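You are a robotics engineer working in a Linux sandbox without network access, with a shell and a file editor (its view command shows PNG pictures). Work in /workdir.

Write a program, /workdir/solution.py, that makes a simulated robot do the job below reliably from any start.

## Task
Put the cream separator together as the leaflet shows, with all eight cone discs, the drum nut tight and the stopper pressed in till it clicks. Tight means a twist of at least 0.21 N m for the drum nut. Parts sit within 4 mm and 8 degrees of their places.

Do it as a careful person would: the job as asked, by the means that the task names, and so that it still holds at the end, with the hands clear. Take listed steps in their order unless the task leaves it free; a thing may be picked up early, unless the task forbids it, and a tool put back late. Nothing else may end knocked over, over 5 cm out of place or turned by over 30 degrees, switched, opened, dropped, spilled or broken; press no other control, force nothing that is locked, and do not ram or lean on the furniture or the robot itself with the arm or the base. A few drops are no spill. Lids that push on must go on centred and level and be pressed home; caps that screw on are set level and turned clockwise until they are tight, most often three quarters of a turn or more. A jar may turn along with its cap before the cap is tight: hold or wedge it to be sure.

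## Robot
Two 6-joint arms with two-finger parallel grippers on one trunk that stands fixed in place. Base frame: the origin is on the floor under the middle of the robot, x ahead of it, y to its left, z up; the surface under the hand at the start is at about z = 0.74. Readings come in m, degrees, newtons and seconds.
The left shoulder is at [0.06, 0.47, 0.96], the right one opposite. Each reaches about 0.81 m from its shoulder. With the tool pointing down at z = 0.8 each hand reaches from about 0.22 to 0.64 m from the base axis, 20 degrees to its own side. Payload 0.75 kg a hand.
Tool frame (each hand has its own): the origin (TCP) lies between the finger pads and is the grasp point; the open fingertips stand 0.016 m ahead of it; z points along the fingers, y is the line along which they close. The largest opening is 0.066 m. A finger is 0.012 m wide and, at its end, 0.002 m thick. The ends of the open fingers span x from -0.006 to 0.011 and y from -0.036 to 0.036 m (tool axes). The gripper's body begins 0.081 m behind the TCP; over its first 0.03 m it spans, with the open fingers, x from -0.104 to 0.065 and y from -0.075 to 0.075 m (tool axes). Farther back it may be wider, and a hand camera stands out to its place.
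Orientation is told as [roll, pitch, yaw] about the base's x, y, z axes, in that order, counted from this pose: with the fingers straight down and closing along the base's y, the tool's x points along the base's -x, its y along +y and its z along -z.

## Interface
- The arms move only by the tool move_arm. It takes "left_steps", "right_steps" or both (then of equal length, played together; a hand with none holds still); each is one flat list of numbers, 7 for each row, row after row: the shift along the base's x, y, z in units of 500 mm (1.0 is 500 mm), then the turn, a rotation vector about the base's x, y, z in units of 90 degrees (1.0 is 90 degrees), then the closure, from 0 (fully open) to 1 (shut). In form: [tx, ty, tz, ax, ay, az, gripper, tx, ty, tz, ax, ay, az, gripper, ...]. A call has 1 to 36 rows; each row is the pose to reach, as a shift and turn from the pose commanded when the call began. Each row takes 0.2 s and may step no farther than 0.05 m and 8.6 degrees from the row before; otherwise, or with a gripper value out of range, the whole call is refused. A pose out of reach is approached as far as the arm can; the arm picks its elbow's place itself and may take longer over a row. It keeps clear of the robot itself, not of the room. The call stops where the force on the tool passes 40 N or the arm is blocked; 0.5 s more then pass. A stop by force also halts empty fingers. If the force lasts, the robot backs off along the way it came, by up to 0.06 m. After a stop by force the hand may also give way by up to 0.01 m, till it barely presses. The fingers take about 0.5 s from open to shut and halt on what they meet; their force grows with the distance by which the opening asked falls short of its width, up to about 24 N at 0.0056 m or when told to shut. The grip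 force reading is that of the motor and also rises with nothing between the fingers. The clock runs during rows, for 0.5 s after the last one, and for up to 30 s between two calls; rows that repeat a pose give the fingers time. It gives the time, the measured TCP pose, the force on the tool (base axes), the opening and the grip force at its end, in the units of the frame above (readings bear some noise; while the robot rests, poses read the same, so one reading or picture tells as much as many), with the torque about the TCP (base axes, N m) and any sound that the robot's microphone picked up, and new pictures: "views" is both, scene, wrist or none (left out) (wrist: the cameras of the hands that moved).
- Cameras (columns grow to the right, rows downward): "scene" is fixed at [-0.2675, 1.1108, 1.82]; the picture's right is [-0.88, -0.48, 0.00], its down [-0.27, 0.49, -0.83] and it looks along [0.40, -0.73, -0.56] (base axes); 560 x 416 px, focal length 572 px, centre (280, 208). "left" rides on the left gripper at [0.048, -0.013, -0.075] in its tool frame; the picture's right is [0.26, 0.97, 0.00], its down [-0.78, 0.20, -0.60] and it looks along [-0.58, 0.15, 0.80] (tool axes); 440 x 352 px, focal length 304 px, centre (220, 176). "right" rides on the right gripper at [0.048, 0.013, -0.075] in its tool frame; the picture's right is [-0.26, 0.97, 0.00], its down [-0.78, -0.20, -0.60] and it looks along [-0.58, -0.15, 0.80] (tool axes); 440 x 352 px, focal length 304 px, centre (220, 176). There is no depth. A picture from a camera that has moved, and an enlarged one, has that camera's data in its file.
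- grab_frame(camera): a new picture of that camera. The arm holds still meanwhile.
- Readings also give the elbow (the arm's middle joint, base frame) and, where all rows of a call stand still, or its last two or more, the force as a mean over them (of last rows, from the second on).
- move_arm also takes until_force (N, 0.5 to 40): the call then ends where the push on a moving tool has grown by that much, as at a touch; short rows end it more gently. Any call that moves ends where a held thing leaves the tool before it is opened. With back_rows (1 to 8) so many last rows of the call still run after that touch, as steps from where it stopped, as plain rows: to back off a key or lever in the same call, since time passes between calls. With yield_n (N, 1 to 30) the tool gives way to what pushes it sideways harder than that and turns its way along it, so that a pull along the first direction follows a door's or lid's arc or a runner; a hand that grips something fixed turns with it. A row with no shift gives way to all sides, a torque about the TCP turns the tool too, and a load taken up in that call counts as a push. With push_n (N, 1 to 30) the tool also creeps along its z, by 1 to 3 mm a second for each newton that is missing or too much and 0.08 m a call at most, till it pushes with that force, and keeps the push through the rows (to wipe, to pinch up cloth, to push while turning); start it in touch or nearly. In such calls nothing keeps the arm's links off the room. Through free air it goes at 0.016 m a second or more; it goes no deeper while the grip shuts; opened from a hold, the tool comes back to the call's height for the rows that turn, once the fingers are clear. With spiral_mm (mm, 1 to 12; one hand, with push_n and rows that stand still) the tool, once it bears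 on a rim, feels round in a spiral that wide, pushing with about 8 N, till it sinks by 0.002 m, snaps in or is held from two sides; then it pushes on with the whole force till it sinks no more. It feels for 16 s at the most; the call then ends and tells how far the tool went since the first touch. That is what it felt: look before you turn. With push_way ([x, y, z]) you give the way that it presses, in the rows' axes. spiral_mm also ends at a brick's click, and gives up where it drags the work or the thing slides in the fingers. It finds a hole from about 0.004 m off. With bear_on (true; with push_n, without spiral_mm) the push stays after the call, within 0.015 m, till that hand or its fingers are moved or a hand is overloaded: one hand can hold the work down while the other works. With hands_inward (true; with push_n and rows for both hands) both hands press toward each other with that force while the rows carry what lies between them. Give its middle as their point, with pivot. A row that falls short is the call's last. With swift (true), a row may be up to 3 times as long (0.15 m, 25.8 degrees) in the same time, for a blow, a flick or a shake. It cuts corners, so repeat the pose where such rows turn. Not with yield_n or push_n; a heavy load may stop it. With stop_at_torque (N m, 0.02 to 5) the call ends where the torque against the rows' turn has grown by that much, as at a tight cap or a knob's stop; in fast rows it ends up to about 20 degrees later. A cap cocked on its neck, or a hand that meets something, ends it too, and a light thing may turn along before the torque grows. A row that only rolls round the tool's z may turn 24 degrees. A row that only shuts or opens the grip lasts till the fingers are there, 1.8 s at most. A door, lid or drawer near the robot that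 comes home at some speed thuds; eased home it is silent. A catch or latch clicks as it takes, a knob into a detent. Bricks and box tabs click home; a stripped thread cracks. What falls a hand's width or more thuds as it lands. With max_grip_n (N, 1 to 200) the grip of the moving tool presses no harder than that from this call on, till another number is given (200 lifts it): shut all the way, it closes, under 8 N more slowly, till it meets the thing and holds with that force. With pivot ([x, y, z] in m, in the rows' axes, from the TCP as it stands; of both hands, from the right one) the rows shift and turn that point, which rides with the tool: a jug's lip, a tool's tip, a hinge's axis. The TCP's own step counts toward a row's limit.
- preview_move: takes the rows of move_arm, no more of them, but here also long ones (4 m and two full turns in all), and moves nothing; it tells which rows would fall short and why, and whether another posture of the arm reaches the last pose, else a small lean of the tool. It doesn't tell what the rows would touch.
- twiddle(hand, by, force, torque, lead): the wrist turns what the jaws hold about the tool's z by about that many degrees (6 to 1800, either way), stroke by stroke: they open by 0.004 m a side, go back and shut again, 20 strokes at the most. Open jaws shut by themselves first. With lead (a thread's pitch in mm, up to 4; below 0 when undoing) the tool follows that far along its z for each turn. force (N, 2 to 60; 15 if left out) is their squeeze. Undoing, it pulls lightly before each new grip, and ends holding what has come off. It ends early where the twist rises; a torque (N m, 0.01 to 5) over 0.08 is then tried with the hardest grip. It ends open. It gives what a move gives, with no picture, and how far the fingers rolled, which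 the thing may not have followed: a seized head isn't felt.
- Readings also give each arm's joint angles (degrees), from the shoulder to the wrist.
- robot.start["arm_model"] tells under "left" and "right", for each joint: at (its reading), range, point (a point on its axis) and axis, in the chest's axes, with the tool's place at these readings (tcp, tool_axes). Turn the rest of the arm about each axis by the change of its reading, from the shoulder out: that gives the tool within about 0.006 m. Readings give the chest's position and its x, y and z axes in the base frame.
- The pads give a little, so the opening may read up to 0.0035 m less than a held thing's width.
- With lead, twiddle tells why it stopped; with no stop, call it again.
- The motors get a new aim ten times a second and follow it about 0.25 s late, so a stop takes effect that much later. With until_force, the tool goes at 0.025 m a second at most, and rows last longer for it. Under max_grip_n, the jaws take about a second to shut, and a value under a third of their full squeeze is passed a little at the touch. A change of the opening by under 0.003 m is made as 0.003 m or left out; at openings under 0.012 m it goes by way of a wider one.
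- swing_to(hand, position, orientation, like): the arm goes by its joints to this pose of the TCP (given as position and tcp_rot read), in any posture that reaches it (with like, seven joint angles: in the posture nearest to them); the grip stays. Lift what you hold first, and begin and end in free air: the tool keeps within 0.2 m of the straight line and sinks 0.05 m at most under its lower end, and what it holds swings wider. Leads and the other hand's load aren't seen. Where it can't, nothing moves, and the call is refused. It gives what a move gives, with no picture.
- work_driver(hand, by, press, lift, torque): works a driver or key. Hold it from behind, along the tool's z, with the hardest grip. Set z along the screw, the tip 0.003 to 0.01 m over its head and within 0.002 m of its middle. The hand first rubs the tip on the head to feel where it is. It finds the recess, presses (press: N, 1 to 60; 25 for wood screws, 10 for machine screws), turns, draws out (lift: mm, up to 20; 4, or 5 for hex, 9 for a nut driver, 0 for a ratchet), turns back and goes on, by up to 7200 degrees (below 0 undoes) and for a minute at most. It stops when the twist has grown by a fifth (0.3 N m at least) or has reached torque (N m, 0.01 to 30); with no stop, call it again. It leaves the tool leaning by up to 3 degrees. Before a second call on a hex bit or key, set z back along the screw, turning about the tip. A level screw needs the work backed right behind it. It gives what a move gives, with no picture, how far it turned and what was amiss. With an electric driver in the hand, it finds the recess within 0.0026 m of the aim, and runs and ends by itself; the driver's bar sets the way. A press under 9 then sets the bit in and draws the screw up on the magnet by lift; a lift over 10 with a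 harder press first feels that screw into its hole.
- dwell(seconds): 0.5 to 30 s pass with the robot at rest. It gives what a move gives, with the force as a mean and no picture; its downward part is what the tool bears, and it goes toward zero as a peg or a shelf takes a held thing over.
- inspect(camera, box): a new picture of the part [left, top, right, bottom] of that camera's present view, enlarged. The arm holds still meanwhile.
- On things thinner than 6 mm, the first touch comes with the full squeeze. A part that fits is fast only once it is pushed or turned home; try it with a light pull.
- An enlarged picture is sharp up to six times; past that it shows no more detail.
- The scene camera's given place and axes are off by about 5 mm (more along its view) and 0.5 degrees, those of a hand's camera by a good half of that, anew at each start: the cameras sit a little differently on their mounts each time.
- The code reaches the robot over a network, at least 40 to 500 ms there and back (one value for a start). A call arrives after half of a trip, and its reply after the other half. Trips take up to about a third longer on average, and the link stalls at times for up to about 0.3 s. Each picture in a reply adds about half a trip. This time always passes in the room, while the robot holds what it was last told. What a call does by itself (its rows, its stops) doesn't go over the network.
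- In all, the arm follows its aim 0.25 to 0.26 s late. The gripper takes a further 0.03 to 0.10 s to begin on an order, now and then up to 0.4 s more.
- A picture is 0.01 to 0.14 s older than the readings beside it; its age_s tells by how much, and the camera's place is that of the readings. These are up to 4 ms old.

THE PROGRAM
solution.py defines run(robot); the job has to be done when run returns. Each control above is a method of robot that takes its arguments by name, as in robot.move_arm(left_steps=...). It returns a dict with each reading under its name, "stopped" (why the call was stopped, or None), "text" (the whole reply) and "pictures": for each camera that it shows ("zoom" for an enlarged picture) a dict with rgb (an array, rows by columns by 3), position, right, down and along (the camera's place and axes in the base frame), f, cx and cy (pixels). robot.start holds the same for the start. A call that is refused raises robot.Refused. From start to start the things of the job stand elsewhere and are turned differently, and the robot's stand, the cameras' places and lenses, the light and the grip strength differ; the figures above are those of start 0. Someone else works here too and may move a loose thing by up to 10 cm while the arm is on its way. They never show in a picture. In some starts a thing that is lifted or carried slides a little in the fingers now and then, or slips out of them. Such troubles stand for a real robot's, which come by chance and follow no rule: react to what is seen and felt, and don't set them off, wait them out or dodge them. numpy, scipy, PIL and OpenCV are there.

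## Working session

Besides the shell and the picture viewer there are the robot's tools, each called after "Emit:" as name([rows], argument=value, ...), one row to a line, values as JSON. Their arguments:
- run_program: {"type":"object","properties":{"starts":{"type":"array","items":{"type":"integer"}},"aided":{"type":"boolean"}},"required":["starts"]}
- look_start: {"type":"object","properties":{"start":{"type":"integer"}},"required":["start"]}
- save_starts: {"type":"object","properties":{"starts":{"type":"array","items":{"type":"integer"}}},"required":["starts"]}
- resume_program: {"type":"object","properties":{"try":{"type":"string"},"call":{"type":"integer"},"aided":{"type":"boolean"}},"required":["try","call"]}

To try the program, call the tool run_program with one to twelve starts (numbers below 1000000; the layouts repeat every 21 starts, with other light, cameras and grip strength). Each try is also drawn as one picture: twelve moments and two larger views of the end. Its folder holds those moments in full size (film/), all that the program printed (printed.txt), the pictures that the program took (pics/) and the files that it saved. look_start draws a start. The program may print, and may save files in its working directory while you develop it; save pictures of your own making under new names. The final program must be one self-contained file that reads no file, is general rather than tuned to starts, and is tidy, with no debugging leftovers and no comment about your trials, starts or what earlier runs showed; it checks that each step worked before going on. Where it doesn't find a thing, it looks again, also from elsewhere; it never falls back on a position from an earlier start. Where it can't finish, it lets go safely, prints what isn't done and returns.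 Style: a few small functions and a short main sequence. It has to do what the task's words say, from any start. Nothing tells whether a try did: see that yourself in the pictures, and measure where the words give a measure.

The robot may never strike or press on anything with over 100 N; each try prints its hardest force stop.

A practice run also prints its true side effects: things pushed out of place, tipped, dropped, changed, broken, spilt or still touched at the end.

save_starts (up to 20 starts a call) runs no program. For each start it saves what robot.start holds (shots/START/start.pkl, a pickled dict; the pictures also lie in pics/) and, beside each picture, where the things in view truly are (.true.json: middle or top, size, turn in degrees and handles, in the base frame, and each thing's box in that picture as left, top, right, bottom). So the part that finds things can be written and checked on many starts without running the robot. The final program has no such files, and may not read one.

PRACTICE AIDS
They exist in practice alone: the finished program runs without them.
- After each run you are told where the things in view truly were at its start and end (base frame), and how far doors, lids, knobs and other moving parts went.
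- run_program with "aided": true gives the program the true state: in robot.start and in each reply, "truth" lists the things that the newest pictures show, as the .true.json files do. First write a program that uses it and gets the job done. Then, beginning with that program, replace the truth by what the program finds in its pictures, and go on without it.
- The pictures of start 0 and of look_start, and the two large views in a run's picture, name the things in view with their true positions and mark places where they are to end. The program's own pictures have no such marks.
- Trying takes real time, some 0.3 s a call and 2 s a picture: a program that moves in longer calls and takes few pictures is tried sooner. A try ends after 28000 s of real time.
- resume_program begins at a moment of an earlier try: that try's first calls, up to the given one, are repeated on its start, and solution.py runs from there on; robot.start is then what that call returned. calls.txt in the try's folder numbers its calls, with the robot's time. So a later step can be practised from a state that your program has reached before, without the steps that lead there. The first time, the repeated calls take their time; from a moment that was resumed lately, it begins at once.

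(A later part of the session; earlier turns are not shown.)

```bash
cd /workdir; cat src/g_bench.py src/h_plan.py
```

```text
# ---------------------------------------------------------------- the bench

SURVEY = {"right": [(70, 0.24, -15), (44, 0.24, -15), (18, 0.24, -15), (-8, 0.24, -15), (-34, 0.24, -15),
                    (-28, 0.5, 0), (-6, 0.5, 0), (16, 0.5, 0), (38, 0.5, 0), (60, 0.5, 0),
                    (45, 0.57, 30, 150), (20, 0.57, 30, 150), (-5, 0.57, 30, 150)],
          "left": [(-15, 0.24, -15), (-42, 0.24, -15), (-70, 0.24, -15), (-70, 0.5, 0), (-50, 0.5, 0), (-30, 0.5, 0),
                   (-10, 0.5, 0), (-25, 0.55, 30, -150), (-50, 0.55, 30, -150)]}
BOARD = 12 * MM
PARKED = {"right": (-30, 0.25, 0), "left": (20, 0.25, 0)}
LOOSE = ["bowl", "skim milk spout", "cream spout", "float chamber", "drum base", "drum hood", "sealing ring",
         "disc carrier", "necked disc", *["cone disc"] * 8, "float", "stopper", "drum nut"]


def posture(arm, waist, radius, tilt, roll=0):
    """Joint readings with the tool well over the table, at a radius from the shoulder."""
    position = arm.shoulder + radius * heading(waist * DEG) + 0.07 * Z
    return solve(frame(position, pointing(waist * DEG, tilt * DEG)), arm.shoulder) + [0, 0, 0, 0, 0, roll * DEG]


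class Bench:
    """The two arms and what they know of the table."""

    def __init__(self, robot):
        self.belief = Filter()
        self.right, self.left = self.arms = [Arm(robot, name, self.belief) for name in ("right", "left")]
        self.things, self.stack = [], []

    def named(self, name):
        return [thing for thing in self.things if thing.name == name and thing not in self.stack]

    def points(self, without=None):
        """All that the arms keep clear of; the tower is given a wide berth."""
        skins = [thing.skin() for thing in self.things if thing is not without and not thing.holder]
        return np.vstack([PLATFORM, *skins, *(apply(part.pose(), part.kind.berth) for part in self.stack)])

    def go(self, arm, goal):
        """Takes an arm to these joint readings, with the other one out of its way."""
        other = self.left if arm is self.right else self.right
        parked = posture(other, *PARKED[other.name])
        for mover, joints in ((other, parked), (arm, goal)):
            if mover is arm or np.abs(mover.joints - joints).max() > 15 * DEG:
                load = [solid(apply(thing.local(), thing.kind.skin[::3])) for thing in self.things
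                        if thing.holder is mover]
                if not any(mover.play(route(mover, joints, self.points(), load)) for _ in range(3)):
                    raise Trouble(f"the {mover.name} arm does not reach")

    def park(self):
        """Opens the hands and takes them away from the work."""
        for arm in self.arms:
            with contextlib.suppress(Trouble):
                arm.grip(FULL_GAP)
                self.go(arm, posture(arm, *PARKED[arm.name]))

    def picture(self, arm):
        arm.stay(views="wrist")
        return View(arm, arm.reply["pictures"][arm.name])

    def measure(self, view, thing, least=0.4):
        """Fits a thing in a view and learns from the fit if it is a good one."""
        fit = Fit(view, thing, self.things)
        if fit.good(least):
            fit.accept()
        return fit

    def look(self, arm, thing, shift, spin):
        """Takes a picture, brings all in it up to date, and tells whether a thing is there.

        It may have moved by shift (mm) and spin (degrees), and is sought further off before it is given up.
        """
        view = self.picture(arm)
        for other in self.things:
            if other is not thing and other.kind.rims and not other.holder and view.faces(other):
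                fit = self.measure(view, other, 0.5)
                other.missed = fit.support < 0.12 if fit.size > 250 and other.kind.paint else other.missed
        shift, spin, thing.missed = np.array(shift), np.array(spin), False
        thing.doubt(0.3 * shift, 0.3 * spin)
        fit, factor = seek(view, thing, self.things, shift, spin), 1
        if not fit.good(0.5):
            further = seek(view, thing, self.things, 3.5 * shift, 3.5 * spin)
            fit, factor = (further, 3.5) if further.clarity() > 1.2 * fit.clarity() else (fit, 1)
        thing.doubt(0.4 * factor * shift, 0.4 * factor * spin)
        fit = Fit(view, thing, self.things, guess=fit)
        if fit.good(0.3):
            fit.accept()
        return fit.good(0.3)

    def calibrate(self, arm, views):
        """Finds how the camera sits on the hand from where it shows the fingers."""
        still = np.median([view.rgb for view in views], axis=0).astype(np.uint8)
        view = View(arm, dict(arm.reply["pictures"][arm.name], rgb=still))
        view.fingers = []
        for side in (1, -1, 1, -1):
            finger = Thing("finger", np.eye(4), self.belief)
            finger.holder, finger.rods = arm, finger_rods(arm.gap, side)
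            self.measure(view, finger)

    def tour(self, arm, aside=0):
        views, points = [], self.points()
        for waist, *rest in SURVEY[arm.name]:
            joints = posture(arm, waist - aside * arm.side, *rest)
            if clearance(arm, joints, FULL_GAP, points) < 22 * MM:
                continue
            self.go(arm, joints)
            views.append(self.picture(arm))
        return views

    def survey(self):
        """Finds all parts; for one that is not in the pictures it goes round again, a little to the side."""
        views = []
        for arm in self.arms:
            views += self.tour(arm)
            self.calibrate(arm, [view for view in views if view.arm is arm])
        for name in ["housing"] + LOOSE:
            thing = Thing(name, np.eye(4), self.belief)
            if not self.find(thing, views, [thing.kind.rest]):
                views += [view for arm in self.arms for view in self.tour(arm, 10)]
                if not self.find(thing, views, [thing.kind.rest]):
                    raise Trouble(f"the {name} was not found")
        self.stack = self.named("housing")

    def viewpoints(self, arm, point, distance):
        """Clear postures that show a point from about so far, each unlike the ones before it."""
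        points, options = self.points(), []
        for tilt, azimuth, factor in itertools.product(TILTS[2:], AZIMUTHS[::2], (0.8, 1, 1.3, 1.7)):
            rotation = pointing(azimuth, tilt)
            sight = rotation @ unit(np.array([-0.4, -0.08 * arm.side, 0.9]))
            pose = frame(point - factor * distance * sight - rotation @ arm.lens[:3, 3], rotation)
            joints = solve(pose, arm.shoulder) - arm.belief.mean[arm.zero]
            cost = abs(factor - 1) + 3 * (sight[2] + 0.85) ** 2 + 0.3 * np.abs(joints - arm.joints).sum()
            options.append((cost + strain(joints), sight, joints))
        sights = []
        for cost, sight, joints in sorted(options, key=lambda option: option[0]):
            if cost < np.inf and all(sight @ other < np.cos(22 * DEG) for other in sights):
                if clearance(arm, joints, FULL_GAP, points) > 22 * MM:
                    sights.append(sight)
                    yield joints

    def nearest_arm(self, point):
        return min(self.arms, key=lambda arm: np.linalg.norm(point - arm.shoulder))

    def inspect(self, thing, shift=(2.5, 2.5, 4), spin=(6, 6, 3)):
        """Looks at a thing from nearby, and tells whether it is about where it should be."""
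        arm = self.nearest_arm(thing.place())
        for joints in itertools.islice(self.viewpoints(arm, thing.place() + 0.7 * thing.kind.height * Z, 0.2), 3):
            self.go(arm, joints)
            if self.look(arm, thing, shift, spin):
                return True
        return False

    def search(self, thing):
        """Looks for a thing that is not where it was: round about first, then all over the table."""
        point, views = np.append(thing.place()[:2], TABLE), []
        near = self.nearest_arm(point)
        for joints in itertools.islice(self.viewpoints(near, point, 0.3), 4):
            self.go(near, joints)
            views.append(self.picture(near))
        for arm, aside in ((None, 0), *itertools.product(self.arms, (0, 10))):
            views += self.tour(arm, aside) if arm else []
            if self.find(thing, views, {thing.kind.rest, 0, BOARD}) and self.inspect(thing, (3, 3, 3), (2, 2, 3)):
                if thing.lean() < 9 * DEG:
                    return
        raise Trouble(f"the {thing.name} was not found")

    def guesses(self, thing, views, level, count=8):
        """Distinct free places where the views may show a thing, the likeliest first."""
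        found, chosen, kind = [], [], thing.kind
        taken = [(other.place()[:2], other.kind.radius) for other in self.things if other.kind.paint]
        for view in views:
            for score, place in peaks(view, kind, TABLE + level):
                thing.base = frame(place)
                if (all(np.hypot(*(place[:2] - at)) > radius + kind.radius - 10 * MM for at, radius in taken)
                        and view.shows(place + circle(*kind.profile[kind.rims[0]], 12), self.things).any()):
                    found.append((score * (0.3 + view.painted(thing, ())), place, view))
        for _, place, view in sorted(found, key=lambda guess: -guess[0]):
            if len(chosen) < count and all(np.linalg.norm(place - other) > 15 * MM for other, _ in chosen):
                chosen.append((place, view))
        return chosen

    def stand_under(self, thing):
        """The stand that a thing is on, by its level: a known one or a new one."""
        if not thing.kind.stand or abs(thing.level() - thing.kind.rest) > 4 * MM:
            return None
        stand = Thing(thing.kind.stand, frame([*thing.place()[:2], TABLE]), Filter())
        return next((other for other in self.named(stand.name) if np.linalg.norm(other.place() - stand.place()) < 0.02), stand)

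    def likeness(self, thing, place, view, views):
        """How well all views bear out that a thing stands at the place where one of them seems to show it."""
        thing.suppose(frame(place), (4, 4, 0.5))
        others = [*self.things, self.stand_under(thing)]
        fits = [Fit(other, thing, others) for other in views if other.faces(thing)]
        support = sum(fit.support * fit.size for fit in fits) / (sum(fit.size for fit in fits) + 30)
        return support * (0.5 + 0.5 * view.painted(thing, self.things))

    def find(self, thing, views, levels):
        """Searches the views for a thing at these levels and, if it is there, adds it to what is known."""
        self.things = [other for other in self.things if other is not thing]
        thing.suppose(np.eye(4), (0, 0, 0))
        thing.rods = []
        rated = [(self.likeness(thing, *guess, views), *guess)
                 for level in levels for guess in self.guesses(thing, views, level)]
        likeness, place, first = max(rated, key=lambda guess: guess[0], default=(0, None, None))
        if likeness < 0.3:
            return False
        thing.suppose(frame(place), (20, 20, 0.5))
        thing.stand = self.stand_under(thing)
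        new = [thing] + [thing.stand] * (thing.stand not in [None, *self.things])
        self.things += new
        views = [view for view in views if view.faces(thing) and view is not first]
        self.measure(first, thing)
        self.measure_all(views, thing)
        for stand in new[1:]:
            stand.belief, stand.slots = self.belief, self.belief.add(np.zeros(6))
            stand.suppose(frame([*thing.place()[:2], TABLE]), (1.5, 1.5, 0.5))
        for part in new:
            if part.kind.rods:
                self.orient(part, [first, *views])
        return True

    def measure_all(self, views, thing):
        """Learns from several views of a thing, the clearest first."""
        clarity = {view: Fit(view, thing, self.things).clarity() for view in views}
        while clarity:
            fit = Fit(max(clarity, key=clarity.get), thing, self.things)
            clarity[fit.view] = fit.clarity()
            if clarity[fit.view] == max(clarity.values()) and clarity.pop(fit.view) > 0.15 and fit.good():
                fit.accept()

    def orient(self, thing, views):
        """Finds how a thing with straight edges or a pipe is turned."""
        def merit(yaw):
            thing.base, total = frame(place, turn(yaw * Z)), 0
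            for view in views:
                points, steps = view.outline(thing, (), functools.partial(rod_edges, thing.kind.rods))
                if len(points):
                    pixels, normals, lengths = view.normals(points, steps, view.camera())
                    total += lengths @ (view.agreement(pixels[:, None] + NEARBY, normals).max(axis=1) - 0.3)
            return total

        place, thing.rods = thing.place(), thing.kind.rods
        thing.suppose(frame(place), (0, 0, 0))
        thing.suppose(frame(place, turn(max(np.arange(0, 360, 3) * DEG, key=merit) * Z)), (1, 1, 0.3), (0.2, 0.2, 3))
        self.measure_all(views, thing)


# ---------------------------------------------------------------- planning a move

@dataclass
class Place:
    """Where a part is to go: onto the axis of another. Heights are those of the part's foot over the table."""
    anchor: Thing
    seat: float
    top: float = 0          # of what it has to clear on the way there
    entry: float = 0        # where the close fit begins
    release: float = 0      # where it is let go, if the fingers do not follow it to its seat
    yaw: float = None       # of its pipe
    twist: float = 0        # by how much the hand has to turn it there
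    slant: float = 0        # by how much it is tipped to go in with one edge first
    fasten: object = None   # what makes it fast

    def at(self, level):
        pose = self.anchor.pose()
        return pose[:3, 3] + pose[:3, 2] * (TABLE + level - pose[2, 3])

    def aside(self, thing):
        return np.linalg.norm(thing.place() - self.at(thing.level()))

    def has(self, thing):
        """Whether a thing is at this place, if not yet in it."""
        return self.aside(thing) < 15 * MM and self.seat - 5 * MM < thing.level() < max(self.top, self.seat) + 15 * MM

    def seats(self, thing):
        turned = 0 if self.yaw is None else abs(wrap(thing.yaw() - self.yaw))
        return self.aside(thing) < 3.5 * MM and abs(thing.highest() - self.seat) < 4.5 * MM and turned < 5 * DEG


@dataclass
class Hold:
    """How an arm takes a part to a place."""
    cost: float
    tilt: float
    side: int
    taking: float
    putting: float
    arm: Arm
    place: Place


HOVER, GAP, EASY, HARD = 22 * MM, 14 * MM, 5, 7


def headroom(kind):
    """How far over its grip the hand has its fingertips well clear of a part."""
    return kind.height - kind.grip[1] + kind.grip[2] + HOVER


def mark(point):
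    return Thing("mark", frame([*point[:2], TABLE]), Filter())


def place_on(stand, kind):
    top = stand.kind.height
    return Place(stand, kind.rest, top, top - 16 * MM * (stand.name == "peg"), (top - 12 * MM) * (stand.name == "block"))


def taking_costs(bench, thing, stance=None):
    """For each arm, the costs of the holds on a thing where it is."""
    stance, points = thing.stance() if stance is None else stance, bench.points(without=thing)
    return {arm: hold_costs(arm, thing.kind, stance, headroom(thing.kind), opening(thing.kind), points)
            for arm in bench.arms}


def putting_costs(bench, thing, place):
    """For each arm, the costs of the holds on a thing at a place."""
    kind, low, points = thing.kind, place.release or place.seat, bench.points(without=thing)
    lift, gap = max(place.top + HOVER - low, headroom(kind)), min(kind.grip[3] + 8 * MM, FULL_GAP)
    costs = {arm: hold_costs(arm, kind, frame(place.at(low)), lift, gap, points, place.slant) for arm in bench.arms}
    return {arm: np.max([np.roll(cost, shift, axis=2) for shift in range(round(place.twist / AZIMUTHS[1]) + 1)], axis=0)
            for arm, cost in costs.items()}


def cheapest(holds):
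    return min(holds, key=lambda hold: hold.cost, default=Hold(np.inf, *[None] * 6))


def either_arm(taking, putting, place, pipe=None, turned=None):
    turned = turned if pipe is None else place.yaw - pipe
    return cheapest(Hold(*best_hold(taking[arm], putting[arm], turned, pipe), arm, place) for arm in taking)


def resting_places(bench, thing, count=4):
    """Free places to put a thing down, within the best reach of the arms."""
    def awkward(point):
        reach = [np.hypot(*(point - arm.shoulder)[:2]) for arm in bench.arms]
        return max(reach) if thing.place()[1] > bench.stack[0].place()[1] else abs(reach[0] - 0.42)

    if thing.kind.stand:
        taken = [other.stand for other in bench.things if other is not thing]
        stands = [stand for stand in bench.named(thing.kind.stand) if stand not in taken]
        return [place_on(stand, thing.kind) for stand in sorted(stands, key=lambda stand: awkward(stand.place()))[:count]]
    points, spots = bench.points(without=thing)[::3, :2], []
    width = np.hypot(*thing.kind.skin[:, :2].T).max()
    grid = [np.array([x, y, TABLE]) for x in np.arange(0.28, 0.57, 0.02) for y in np.arange(-0.75, 0.35, 0.02)]
    free = [(np.linalg.norm(points - spot[:2], axis=1).min() - width, spot) for spot in grid]
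    for _, spot in sorted(((awkward(spot) - 2 * min(gap, 0.09), spot) for gap, spot in free if gap > 0.04),
                          key=lambda option: option[0]):
        if len(spots) < count and all(np.linalg.norm(spot - other) > 0.05 for other in spots):
            spots.append(spot)
    return [Place(mark(spot), 0) for spot in spots]


def relay(bench, later, thing, place):
    """The best hold for putting a thing down where it can be taken on to its place when the bench is as it is later."""
    pipe, holds = None if place.yaw is None else thing.yaw(), []
    taking, putting = taking_costs(bench, thing), putting_costs(later, thing, place)
    for stop in resting_places(bench, thing):
        resting, retaking = putting_costs(bench, thing, stop), taking_costs(later, thing, frame(stop.at(stop.seat)))
        for stop.yaw in [None] if pipe is None else AZIMUTHS:
            holds.append(either_arm(taking, resting, dataclasses.replace(stop), pipe))
            holds[-1].cost += 3 + either_arm(retaking, putting, place, stop.yaw).cost
    return cheapest(holds)


def plan(bench, thing, place):
    """The best hold for taking a thing to its place or, if there is no easy one, to a place on the way there."""
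    pipe, turned = None if place.yaw is None else thing.yaw(), 0 if place.has(thing) else None
    direct = either_arm(taking_costs(bench, thing), putting_costs(bench, thing, place), place, pipe, turned)
    return direct if direct.cost < EASY else cheapest([direct, relay(bench, bench, thing, place)])


def longest_stroke(bench, thing, place):
    """The hold with which an arm can turn a thing in its place furthest clockwise, and that angle."""
    strokes = []
    for arm, costs in putting_costs(bench, thing, dataclasses.replace(place, twist=0)).items():
        for (i, tilt), (k, azimuth) in itertools.product(enumerate(TILTS), enumerate(AZIMUTHS)):
            worst = np.maximum.accumulate(costs[i, 0, (k - np.arange(18)) % len(AZIMUTHS)])[3:]
            total = worst + 3 * abs(tilt) + 6 / AZIMUTHS[3:18]
            strokes.append((Hold(total.min(), tilt, 1, azimuth, azimuth, arm, place), AZIMUTHS[3 + total.argmin()]))
    return min(strokes, key=lambda stroke: stroke[0].cost)


def free_pushes(points, thing, radius):
    """Where a rod begins, the direction and the length of each push for which the table has room."""
    def room_along(start, way):
        return min(np.linalg.norm(points - (start + part * way)[:2], axis=1).min() for part in (0.25, 0.5, 0.75, 1))

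    for direction, length in itertools.product(map(heading, AZIMUTHS[::2]), np.array([25, 50, 80, 120]) * MM):
        centre, way = thing.place(), length * direction
        start = centre - (radius + GAP) * direction
        if ((centre + way)[0] < max(centre[0], 0.68) and room_along(centre, way) > thing.kind.radius + 3 * MM
                and min(room_along(start, way), room_along(start, 0 * way)) > 10 * MM):
            yield start, direction, length


def plan_push(bench, later, thing, rod):
    """The best hold on the stopper for pushing a thing, and the way of that push.

    It goes towards a place where the thing can be taken later or, failing that, to where there is more room round it.
    """
    def onward(goal):
        cost = min(costs.min() for costs in taking_costs(later, thing, frame(goal)).values())
        return cost if cost < HARD else 30 - 100 * min(np.linalg.norm(points - goal[:2], axis=1).min(), 0.08)

    radius, level = next(low for low, high in zip(thing.kind.profile, thing.kind.profile[1:])
                         if low[0] == high[0] and high[1] - low[1] > 10 * MM)
    points, taking, best = bench.points(without=thing)[:, :2], taking_costs(bench, rod), (cheapest([]), None)
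    rated = [(onward(thing.place() + length * direction) + 30 * length, start, direction, length)
             for start, direction, length in free_pushes(points, thing, radius)]
    for (cost, start, direction, length), slant in itertools.product(sorted(rated, key=lambda push: push[0]), (0, 20 * DEG)):
        if cost + 3 * slant < best[0].cost - 1:
            back, way = slant * (thing.kind.height - level) * direction, (min(length, 60 * MM) + GAP - 6 * MM) * direction
            places = [Place(mark(point), level + 4 * MM, thing.kind.height, slant=slant) for point in (start - back, start + way)]
            first, last = (putting_costs(bench, rod, place) for place in places)
            swing = np.abs(np.cos(AZIMUTHS - bearing(direction)))
            hold = either_arm(taking, {arm: np.maximum(first[arm], last[arm]) + swing for arm in first}, places[0])
            hold.cost += cost + 3 * slant
            best = min(best, (hold, way + back), key=lambda option: option[0].cost)
    return best
```

```bash
cd /workdir; cat src/i_work.py src/j_job.py
```

```text
# ---------------------------------------------------------------- handling

STAGE, TIGHT = 12 * MM, 0.27
PECKS = [0 * X] * 2 + [radius * MM * heading(2.4 * i) for i, radius in enumerate(np.linspace(1, 3, 10))]


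def grasp(thing, hold, height=0.0, turned=0.0):
    """The tool's pose for taking a thing, or so high over it and turned clockwise round it."""
    pose = thing.stance() @ hand_on(thing.kind, hold.tilt, hold.side, hold.taking - turned)
    tips = apply(pose, np.vstack([finger_section(thing.kind.grip[3], side, 0) for side in (1, -1)]))
    return nudged(pose, (height + max(TABLE - tips[:, 2].min(), 0)) * Z)


def confirm(bench, thing, arm, shift):
    if not bench.look(arm, thing, shift, (0.5, 0.5, 3)):
        raise Trouble(f"the {thing.name} is not where it was")


def close_on(bench, thing, hold):
    """Brings the open fingers, which are about a thing, to their exact place and shuts them."""
    arm, width = hold.arm, thing.kind.grip[3]
    confirm(bench, thing, arm, (2, 2, 0.5))
    pose = grasp(thing, hold)
    arm.settle(pose, (PAD, 0, TIP), 1 * MM, 0.8 * MM)
    arm.grip(0)
    if abs(arm.gap - width + 1.2 * MM) > min(3 * MM, 0.45 * width):
        raise Trouble(f"the fingers missed the {thing.name}")
    centred = apply(pose, (inverse(pose) @ arm.tool())[:3, 3] * [1, 0, 1])
    thing.suppose(inverse(frame(centred, arm.tool()[:3, :3])) @ thing.pose(), (0.7, 0.5, 0.7), (1, 1, 1), arm)


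def take(bench, thing, hold):
    """Grips a thing."""
    arm, kind = hold.arm, thing.kind
    arm.grip(FULL_GAP)
    bench.go(arm, arm.joints_for(grasp(thing, hold, headroom(kind))))
    confirm(bench, thing, arm, (4, 4, 0.5))
    arm.closure = 1 - opening(kind) / FULL_GAP
    for height in (headroom(kind) - HOVER + 5 * MM, 0):
        arm.straight(grasp(thing, hold, height), step=8 * MM)
        arm.settle(grasp(thing, hold, height), (PAD, 0, TIP), 1 * MM, 2 * MM)
    close_on(bench, thing, hold)


def measure_held(bench, thing):
    if thing.holder.gap < 0.4 * thing.kind.grip[3]:
        raise Trouble(f"the {thing.name} has slipped out")
    bench.look(thing.holder, thing, (1.5, 0.6, 2.5), (3, 4, 6 if thing.kind.grip[0] else 2))


def tool_for(thing, hold, level, offset=0 * X):
    """The tool's pose that has the held thing upright over its place, with the foot at this level."""
    local = thing.local()
    rotation = hand_on(thing.kind, hold.tilt, hold.side, hold.putting)[:3, :3]
    rotation = turn(np.cross(rotation @ local[:3, 2], Z)) @ rotation
    if hold.place.yaw is not None:
        rotation = turn((hold.place.yaw - bearing(rotation @ local[:3, 0])) * Z) @ rotation
    rotation = turn(hold.place.slant * heading(hold.putting - np.pi / 2)) @ rotation
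    return frame(hold.place.at(level) + offset - rotation @ local[:3, 3], rotation)


def twist(thing, hold, angle, level, **options):
    """Turns the held thing clockwise about its axis, aiming its foot at a level."""
    path, rows = [], max(round(abs(angle) / (6 * DEG)), 1)
    for _ in range(rows):
        hold.putting -= angle / rows
        path.append(hold.arm.joints_for(tool_for(thing, hold, level)))
    hold.arm.play(path, touching=True, **options)


def descend(thing, hold, goal, offset=0 * X, press=0.0):
    """Lets a held thing down to a level in short stages, or till it catches."""
    arm = hold.arm
    while thing.level() > goal + 2 * MM:
        arm.settle(tool_for(thing, hold, thing.level(), offset), thing.local()[:3, 3], upward=3 * MM, tries=2)
        level = thing.level()
        aim = max(level - STAGE, goal - press)
        arm.straight(tool_for(thing, hold, aim, offset), step=4 * MM)
        if level - thing.level() < 0.3 * (level - aim):
            return


def bring(bench, thing, hold):
    """Lifts a gripped thing and carries it to just over where its close fit begins."""
    arm, place = hold.arm, hold.place
    if place.has(thing):
        arm.straight(tool_for(thing, hold, thing.highest() + 1 * MM + thing.kind.radius * place.slant), step=3 * MM)
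        return
    around = [other.level() + other.kind.height for other in bench.things
              if other is not thing and np.linalg.norm((other.place() - thing.place())[:2]) < 0.03]
    arm.rise(arm.tool()[2, 3] + max([thing.level(), *around]) - thing.level() + HOVER)
    thing.stand = None
    measure_held(bench, thing)
    bench.go(arm, arm.joints_for(tool_for(thing, hold, place.top + HOVER)))
    measure_held(bench, thing)
    arm.straight(tool_for(thing, hold, place.top + 7 * MM + 0.5 * thing.kind.radius * place.slant), step=6 * MM)
    descend(thing, hold, max(place.entry, place.seat) + 6 * MM)


def lower(bench, thing, hold):
    """Lets a held thing down into its place. Where it catches, it is lifted a little and tried again just beside."""
    arm, place = hold.arm, hold.place
    goal, level = place.release or place.seat, min(thing.level(), max(place.entry, place.seat) + 4 * MM)
    level = max(level, max(place.entry, place.seat) + 3 * MM) if thing.level() > place.entry - 2 * MM else level
    for offset in PECKS:
        measure_held(bench, thing)
        arm.settle(tool_for(thing, hold, level, offset), thing.local()[:3, 3], 0.5 * MM, 2 * MM, tries=6)
        descend(thing, hold, goal, offset, (1 if place.release else 4) * MM)
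        if place.twist and not place.fasten:
            find_key(thing, hold)
        arm.ease()
        measure_held(bench, thing)
        if thing.highest() < goal + 4.5 * MM:
            return
        level = thing.highest() + 4 * MM
        arm.straight(tool_for(thing, hold, level + 3 * MM, offset), step=4 * MM)
    raise Trouble(f"the {thing.name} does not go into its place")


def nest(bench, thing, hold):
    """Dips the ring's low edge into the drum base and brings it close to the wall, so that the rest can follow."""
    arm, place, uphill = hold.arm, hold.place, heading(hold.putting)
    for shift, level in ((3, place.entry + 3 * MM), (2, place.release), (-1, place.release)):
        measure_held(bench, thing)
        pose = tool_for(thing, hold, level, shift * MM * uphill)
        if shift > 0:
            arm.straight(pose, step=3 * MM)
        arm.settle(pose, thing.local()[:3, 3], 0.5 * MM, 1 * MM)


def tuck(bench, thing, place):
    """Wipes the ring's high side off the wall of the drum base, inwards with the shut fingertips."""
    arm, kind, high = bench.right, thing.kind, bearing(-thing.pose()[:3, 2])
    stance = frame(place.at(place.release - 3 * MM))
    costs = hold_costs(arm, kind, stance, HOVER, 0, bench.points(without=thing))
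    costs += 20 * wrap(AZIMUTHS + np.array([[90], [-90]]) * DEG - high) ** 2
    i, j, k = np.unravel_index(costs.argmin(), costs.shape)
    hand, outward = hand_on(kind, TILTS[i], (1, -1)[j], AZIMUTHS[k]), heading(AZIMUTHS[k] + (90, -90)[j] * DEG)
    bench.go(arm, arm.joints_for(nudged(stance @ hand, 25 * MM * Z)))
    bench.look(arm, thing, (1, 1, 1), (2, 2, 1))
    arm.grip(0)
    for shift, height in ((6.5, 7), (6.5, 0), (-1, 0), (-1, 25)):
        pose = frame(place.at(place.release + (height - 3) * MM) + shift * MM * outward) @ hand
        arm.straight(pose, step=3 * MM, touching=not height)
        if height == 7:
            arm.settle(pose, (PAD, 0, TIP))
    arm.grip(FULL_GAP)
    expect(thing, place)
    if not bench.inspect(thing):
        bench.search(thing)


def find_key(thing, hold):
    """Turns the drum base on the square spindle till it drops."""
    start, seat = hold.putting, hold.place.seat
    while thing.level() > seat + 4 * MM and start - hold.putting < hold.place.twist:
        twist(thing, hold, 16 * DEG, seat)
    if thing.level() > seat + 4 * MM:
        twist(thing, hold, hold.putting - start, hold.place.top + 4 * MM)
    elif hold.putting != start:
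        twist(thing, hold, -8 * DEG, seat - 5 * MM)


def regrip(bench, thing, hold):
    """Opens the fingers on the nut, turns them back to where a stroke begins and grips it anew."""
    arm, level = hold.arm, thing.level()
    turned = (hold.taking - bearing(arm.tool()[:3, 1]) + 100 * DEG) % (2 * np.pi) - 10 * DEG
    hold.putting = hold.taking - turned
    arm.straight(tool_for(thing, hold, level + 0.5 * MM), touching=True)
    thing.suppose(frame(thing.place()), (0.5, 0.5, 0.5))
    arm.grip(opening(thing.kind))
    parts = easing(abs(turned) / (7 * DEG))
    arm.play([arm.joints_for(grasp(thing, hold, 2 * MM, (1 - part) * turned)) for part in parts])
    arm.settle(grasp(thing, hold, 0.5 * MM), (PAD, 0, TIP), 1.5 * MM, 1.5 * MM, tries=2)
    close_on(bench, thing, hold)
    hold.putting = hold.taking


def tighten(bench, thing, hold):
    """Starts the nut on its thread and screws it down, till it stops the hand twice or the fingers long only slip on it."""
    place, stops, slipped = hold.place, 0, 0
    twist(thing, hold, place.twist, thing.level() - 3 * MM, stop_at_torque=TIGHT)
    let_go(hold.arm, thing, thing.level() + thing.kind.height)
    thing.suppose(frame(thing.place()), (1, 1, 1))
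    best, stroke = longest_stroke(bench, thing, place)
    vars(hold).update(vars(best))
    take(bench, thing, hold)
    for _ in range(int(4500 * DEG / stroke)):
        level = thing.level()
        twist(thing, hold, stroke, max(level - 2 * MM, place.seat - 1 * MM), stop_at_torque=TIGHT)
        stops += bool(hold.arm.reply["stopped"]) and level < place.seat + 2.5 * MM
        slipped += stroke * (level < place.seat + 1 * MM)
        if stops == 2 or slipped > 1100 * DEG:
            return
        regrip(bench, thing, hold)
    raise Trouble("the drum nut does not get tight")


def press(bench, thing, hold):
    """Pushes the stopper down till it clicks: in the fingers or, if they slip on it, with their tips on its knob."""
    arm, top = hold.arm, thing.kind.height * Z
    pose = tool_for(thing, hold, hold.place.seat)
    if arm.bear_down(pose, thing.local()[:3, 3]):
        return
    let_go(arm, thing, hold.place.seat + thing.kind.height - 10 * MM)
    expect(thing, hold.place)
    if bench.look(arm, thing, (1, 1, 1), (5, 5, 1)) and thing.lean() < 5 * DEG:
        tip = np.array([PAD + 4 * MM * np.sign(hold.tilt), 0, TIP])
        pose[:3, 3] += apply(thing.pose(), top) - apply(pose, tip)
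        arm.grip(8 * MM)
        arm.straight(nudged(pose, 3 * MM * Z), step=4 * MM)
        arm.settle(nudged(pose, 3 * MM * Z), tip)
        if arm.bear_down(pose, tip):
            return
    raise Trouble("the stopper does not click")


def let_go(arm, thing, level):
    """Opens the fingers a little and lifts them to a level before they open fully."""
    arm.ease()
    if arm.closure == 1:
        arm.grip(min(arm.gap + 10 * MM, FULL_GAP))
    thing.suppose(thing.pose(), (0.5, 0.5, 0.5), (0.3, 0.3, 2))
    arm.rise(TABLE + level + 35 * MM)
    arm.grip(FULL_GAP)


def put(bench, thing, hold):
    """Carries a gripped thing to its place, sets it in and lets go."""
    place = hold.place
    bring(bench, thing, hold)
    (nest if place.slant else lower)(bench, thing, hold)
    if place.fasten:
        place.fasten(bench, thing, hold)
    let_go(hold.arm, thing, max(place.top, place.seat + thing.kind.height))
    expect(thing, place)


def expect(thing, place):
    thing.suppose(frame(place.at(place.seat), turn(thing.yaw() * Z)), (0.5, 0.5, 0.5), (0.3, 0.3, 2))
    thing.stand = place.anchor if place.anchor.name == thing.kind.stand else None


def way_back(thing, hold):
    """The hold that returns a thing to where it is now."""
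    place = place_on(thing.stand, thing.kind) if thing.stand else Place(mark(thing.place()), thing.level(), thing.level())
    return dataclasses.replace(hold, place=place, putting=hold.taking)


def move(bench, thing, hold, work=None):
    """Takes a thing to the hold's place, or works with it and puts it back, and tells whether that went as planned.

    Either way the hands are empty afterwards, and the thing has been seen where it then is.
    """
    back, done = way_back(thing, hold), False
    try:
        take(bench, thing, hold)
        if work:
            bring(bench, thing, hold)
            work()
        put(bench, thing, back if work else hold)
        done = True
    except Trouble as trouble:
        print(trouble)
        arm = hold.arm
        if thing.holder and arm.gap > 0.4 * thing.kind.grip[3] and not hold.place.has(thing):
            with contextlib.suppress(Trouble):
                put(bench, thing, back)
        let_go(arm, thing, max(arm.tool()[2, 3] - TABLE + 20 * MM, thing.level() + thing.kind.height))
        below = [place for place in (hold.place, back.place) if place.aside(thing) < 30 * MM]
        expect(thing, [*below, Place(mark(thing.place()), 0)][0])
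    seat = thing.level()
    if not bench.inspect(thing) or (thing.level() < seat - 2.3 * MM and not done):
        bench.search(thing)
    return done


def push(bench, later, thing):
    """Pushes a thing that no hand can get at along the table, with the stopper as a rod."""
    def stroke():
        arm, level = hold.arm, hold.place.seat
        arm.settle(tool_for(rod, hold, level), rod.local()[:3, 3], upward=1 * MM)
        arm.straight(tool_for(rod, hold, level, way), step=3 * MM)
        thing.suppose(nudged(thing.pose(), way - (GAP - 6 * MM) * unit(way)), (3, 3, 0.5))
        arm.straight(tool_for(rod, hold, level, way - 6 * MM * unit(way)), step=3 * MM)
        arm.straight(tool_for(rod, hold, hold.place.top + HOVER, way - 6 * MM * unit(way)))

    rod = bench.named("stopper")[0]
    hold, way = plan_push(bench, later, thing, rod)
    if hold.cost == np.inf or rod is thing:
        return False
    move(bench, rod, hold, stroke)
    if not bench.inspect(thing, (6, 6, 0.5), (0.3, 0.3, 10)):
        bench.search(thing)
    return True


# ---------------------------------------------------------------- the job

@dataclass
class Step:
    """A step of the leaflet, in mm over the table and degrees from the crank's side; the fields are those of a place."""
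    name: str
    onto: str
    entry: float
    seat: float
    release: float = 0
    yaw: float = None
    twist: float = 0
    slant: float = 0
    fasten: object = None

    def part(self, bench):
        return min(bench.named(self.name), key=lambda part: np.linalg.norm(part.place() - bench.right.shoulder))

    def place(self, bench):
        anchor = next(part for part in bench.stack if part.name == self.onto)
        top = max(part.level() + part.kind.height for part in bench.stack)
        yaw = None if self.yaw is None else bench.stack[0].yaw() + self.yaw * DEG
        return Place(anchor, self.seat * MM, top, self.entry * MM, self.release * MM, yaw, self.twist * DEG,
                     self.slant * DEG, self.fasten)


DRUM = [Step("drum base", "housing", 122, 110.3, twist=108),
        Step("sealing ring", "drum base", 143, 118, 133.5, slant=20),
        Step("disc carrier", "drum base", 192, 118),
        *[Step("cone disc", "drum base", 163, 122 + 4 * i, max(138, 128 + 4 * i)) for i in range(8)],
        Step("necked disc", "drum base", 163, 154),
        Step("drum hood", "drum base", 135, 122),
        Step("drum nut", "drum base", 206, 197.5, 203, twist=72, fasten=tighten)]
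COVERS = [Step("skim milk spout", "housing", 125, 114, yaw=125),
          Step("cream spout", "skim milk spout", 194, 186, yaw=-125),
          Step("float chamber", "cream spout", 219, 211.7),
          Step("float", "float chamber", 236, 224, 236),
          Step("bowl", "float chamber", 253, 246.3),
          Step("stopper", "bowl", 277, 259, 263.5, fasten=press)]


def foreseen(bench, steps):
    """The bench as it will be after these steps."""
    later = copy.copy(bench)
    for step in steps:
        part, place = step.part(later), step.place(later)
        seated = Thing(step.name, frame(place.at(place.seat), turn((place.yaw or 0) * Z)), Filter())
        later.things, later.stack = [seated, *(thing for thing in later.things if thing is not part)], [*later.stack, seated]
    return later


def make_way(bench, steps, bearable):
    """Moves those parts to better places that would be hard to bring once the stack has grown."""
    for index, step in enumerate(steps):
        thing = step.part(bench)
        for _ in range(0 if thing.kind.stand else 4):
            later = foreseen(bench, steps[:index])
            waiting = plan(later, thing, step.place(later)).cost
            if waiting < bearable:
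                break
            hold = relay(bench, later, thing, step.place(later))
            if hold.cost < min(waiting, 2 * HARD):
                move(bench, thing, hold)
            elif waiting < 2 * HARD or not push(bench, later, thing):
                break


def assemble(bench, step):
    """Puts a part in its place, and goes on till it is seen to sit there."""
    for thing in [thing for thing in bench.things if thing.missed and thing not in bench.stack]:
        if not bench.inspect(thing):
            bench.search(thing)
    thing, place, fast = step.part(bench), step.place(bench), not step.fasten
    for _ in range(8):
        hold = plan(bench, thing, place)
        if place.slant and place.has(thing) and thing.level() < place.release - 5 * MM:
            tuck(bench, thing, place)
        elif hold.cost < np.inf:
            fast |= move(bench, thing, hold) and hold.place is place
        elif not place.has(thing) and not push(bench, bench, thing):
            break
        if fast and (place.seats(thing) or place.has(thing) and hold.cost == np.inf):
            bench.stack.append(thing)
            return
    raise Trouble(f"the {thing.name} is not in its place")


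def run(robot):
    bench = Bench(robot)
    try:
        bench.survey()
        make_way(bench, DRUM + COVERS, 2 * HARD - 3)
        for step in DRUM:
            assemble(bench, step)
        make_way(bench, COVERS, EASY)
        for step in COVERS:
            assemble(bench, step)
    except Trouble as trouble:
        print("Not finished:", trouble)
    bench.park()
```

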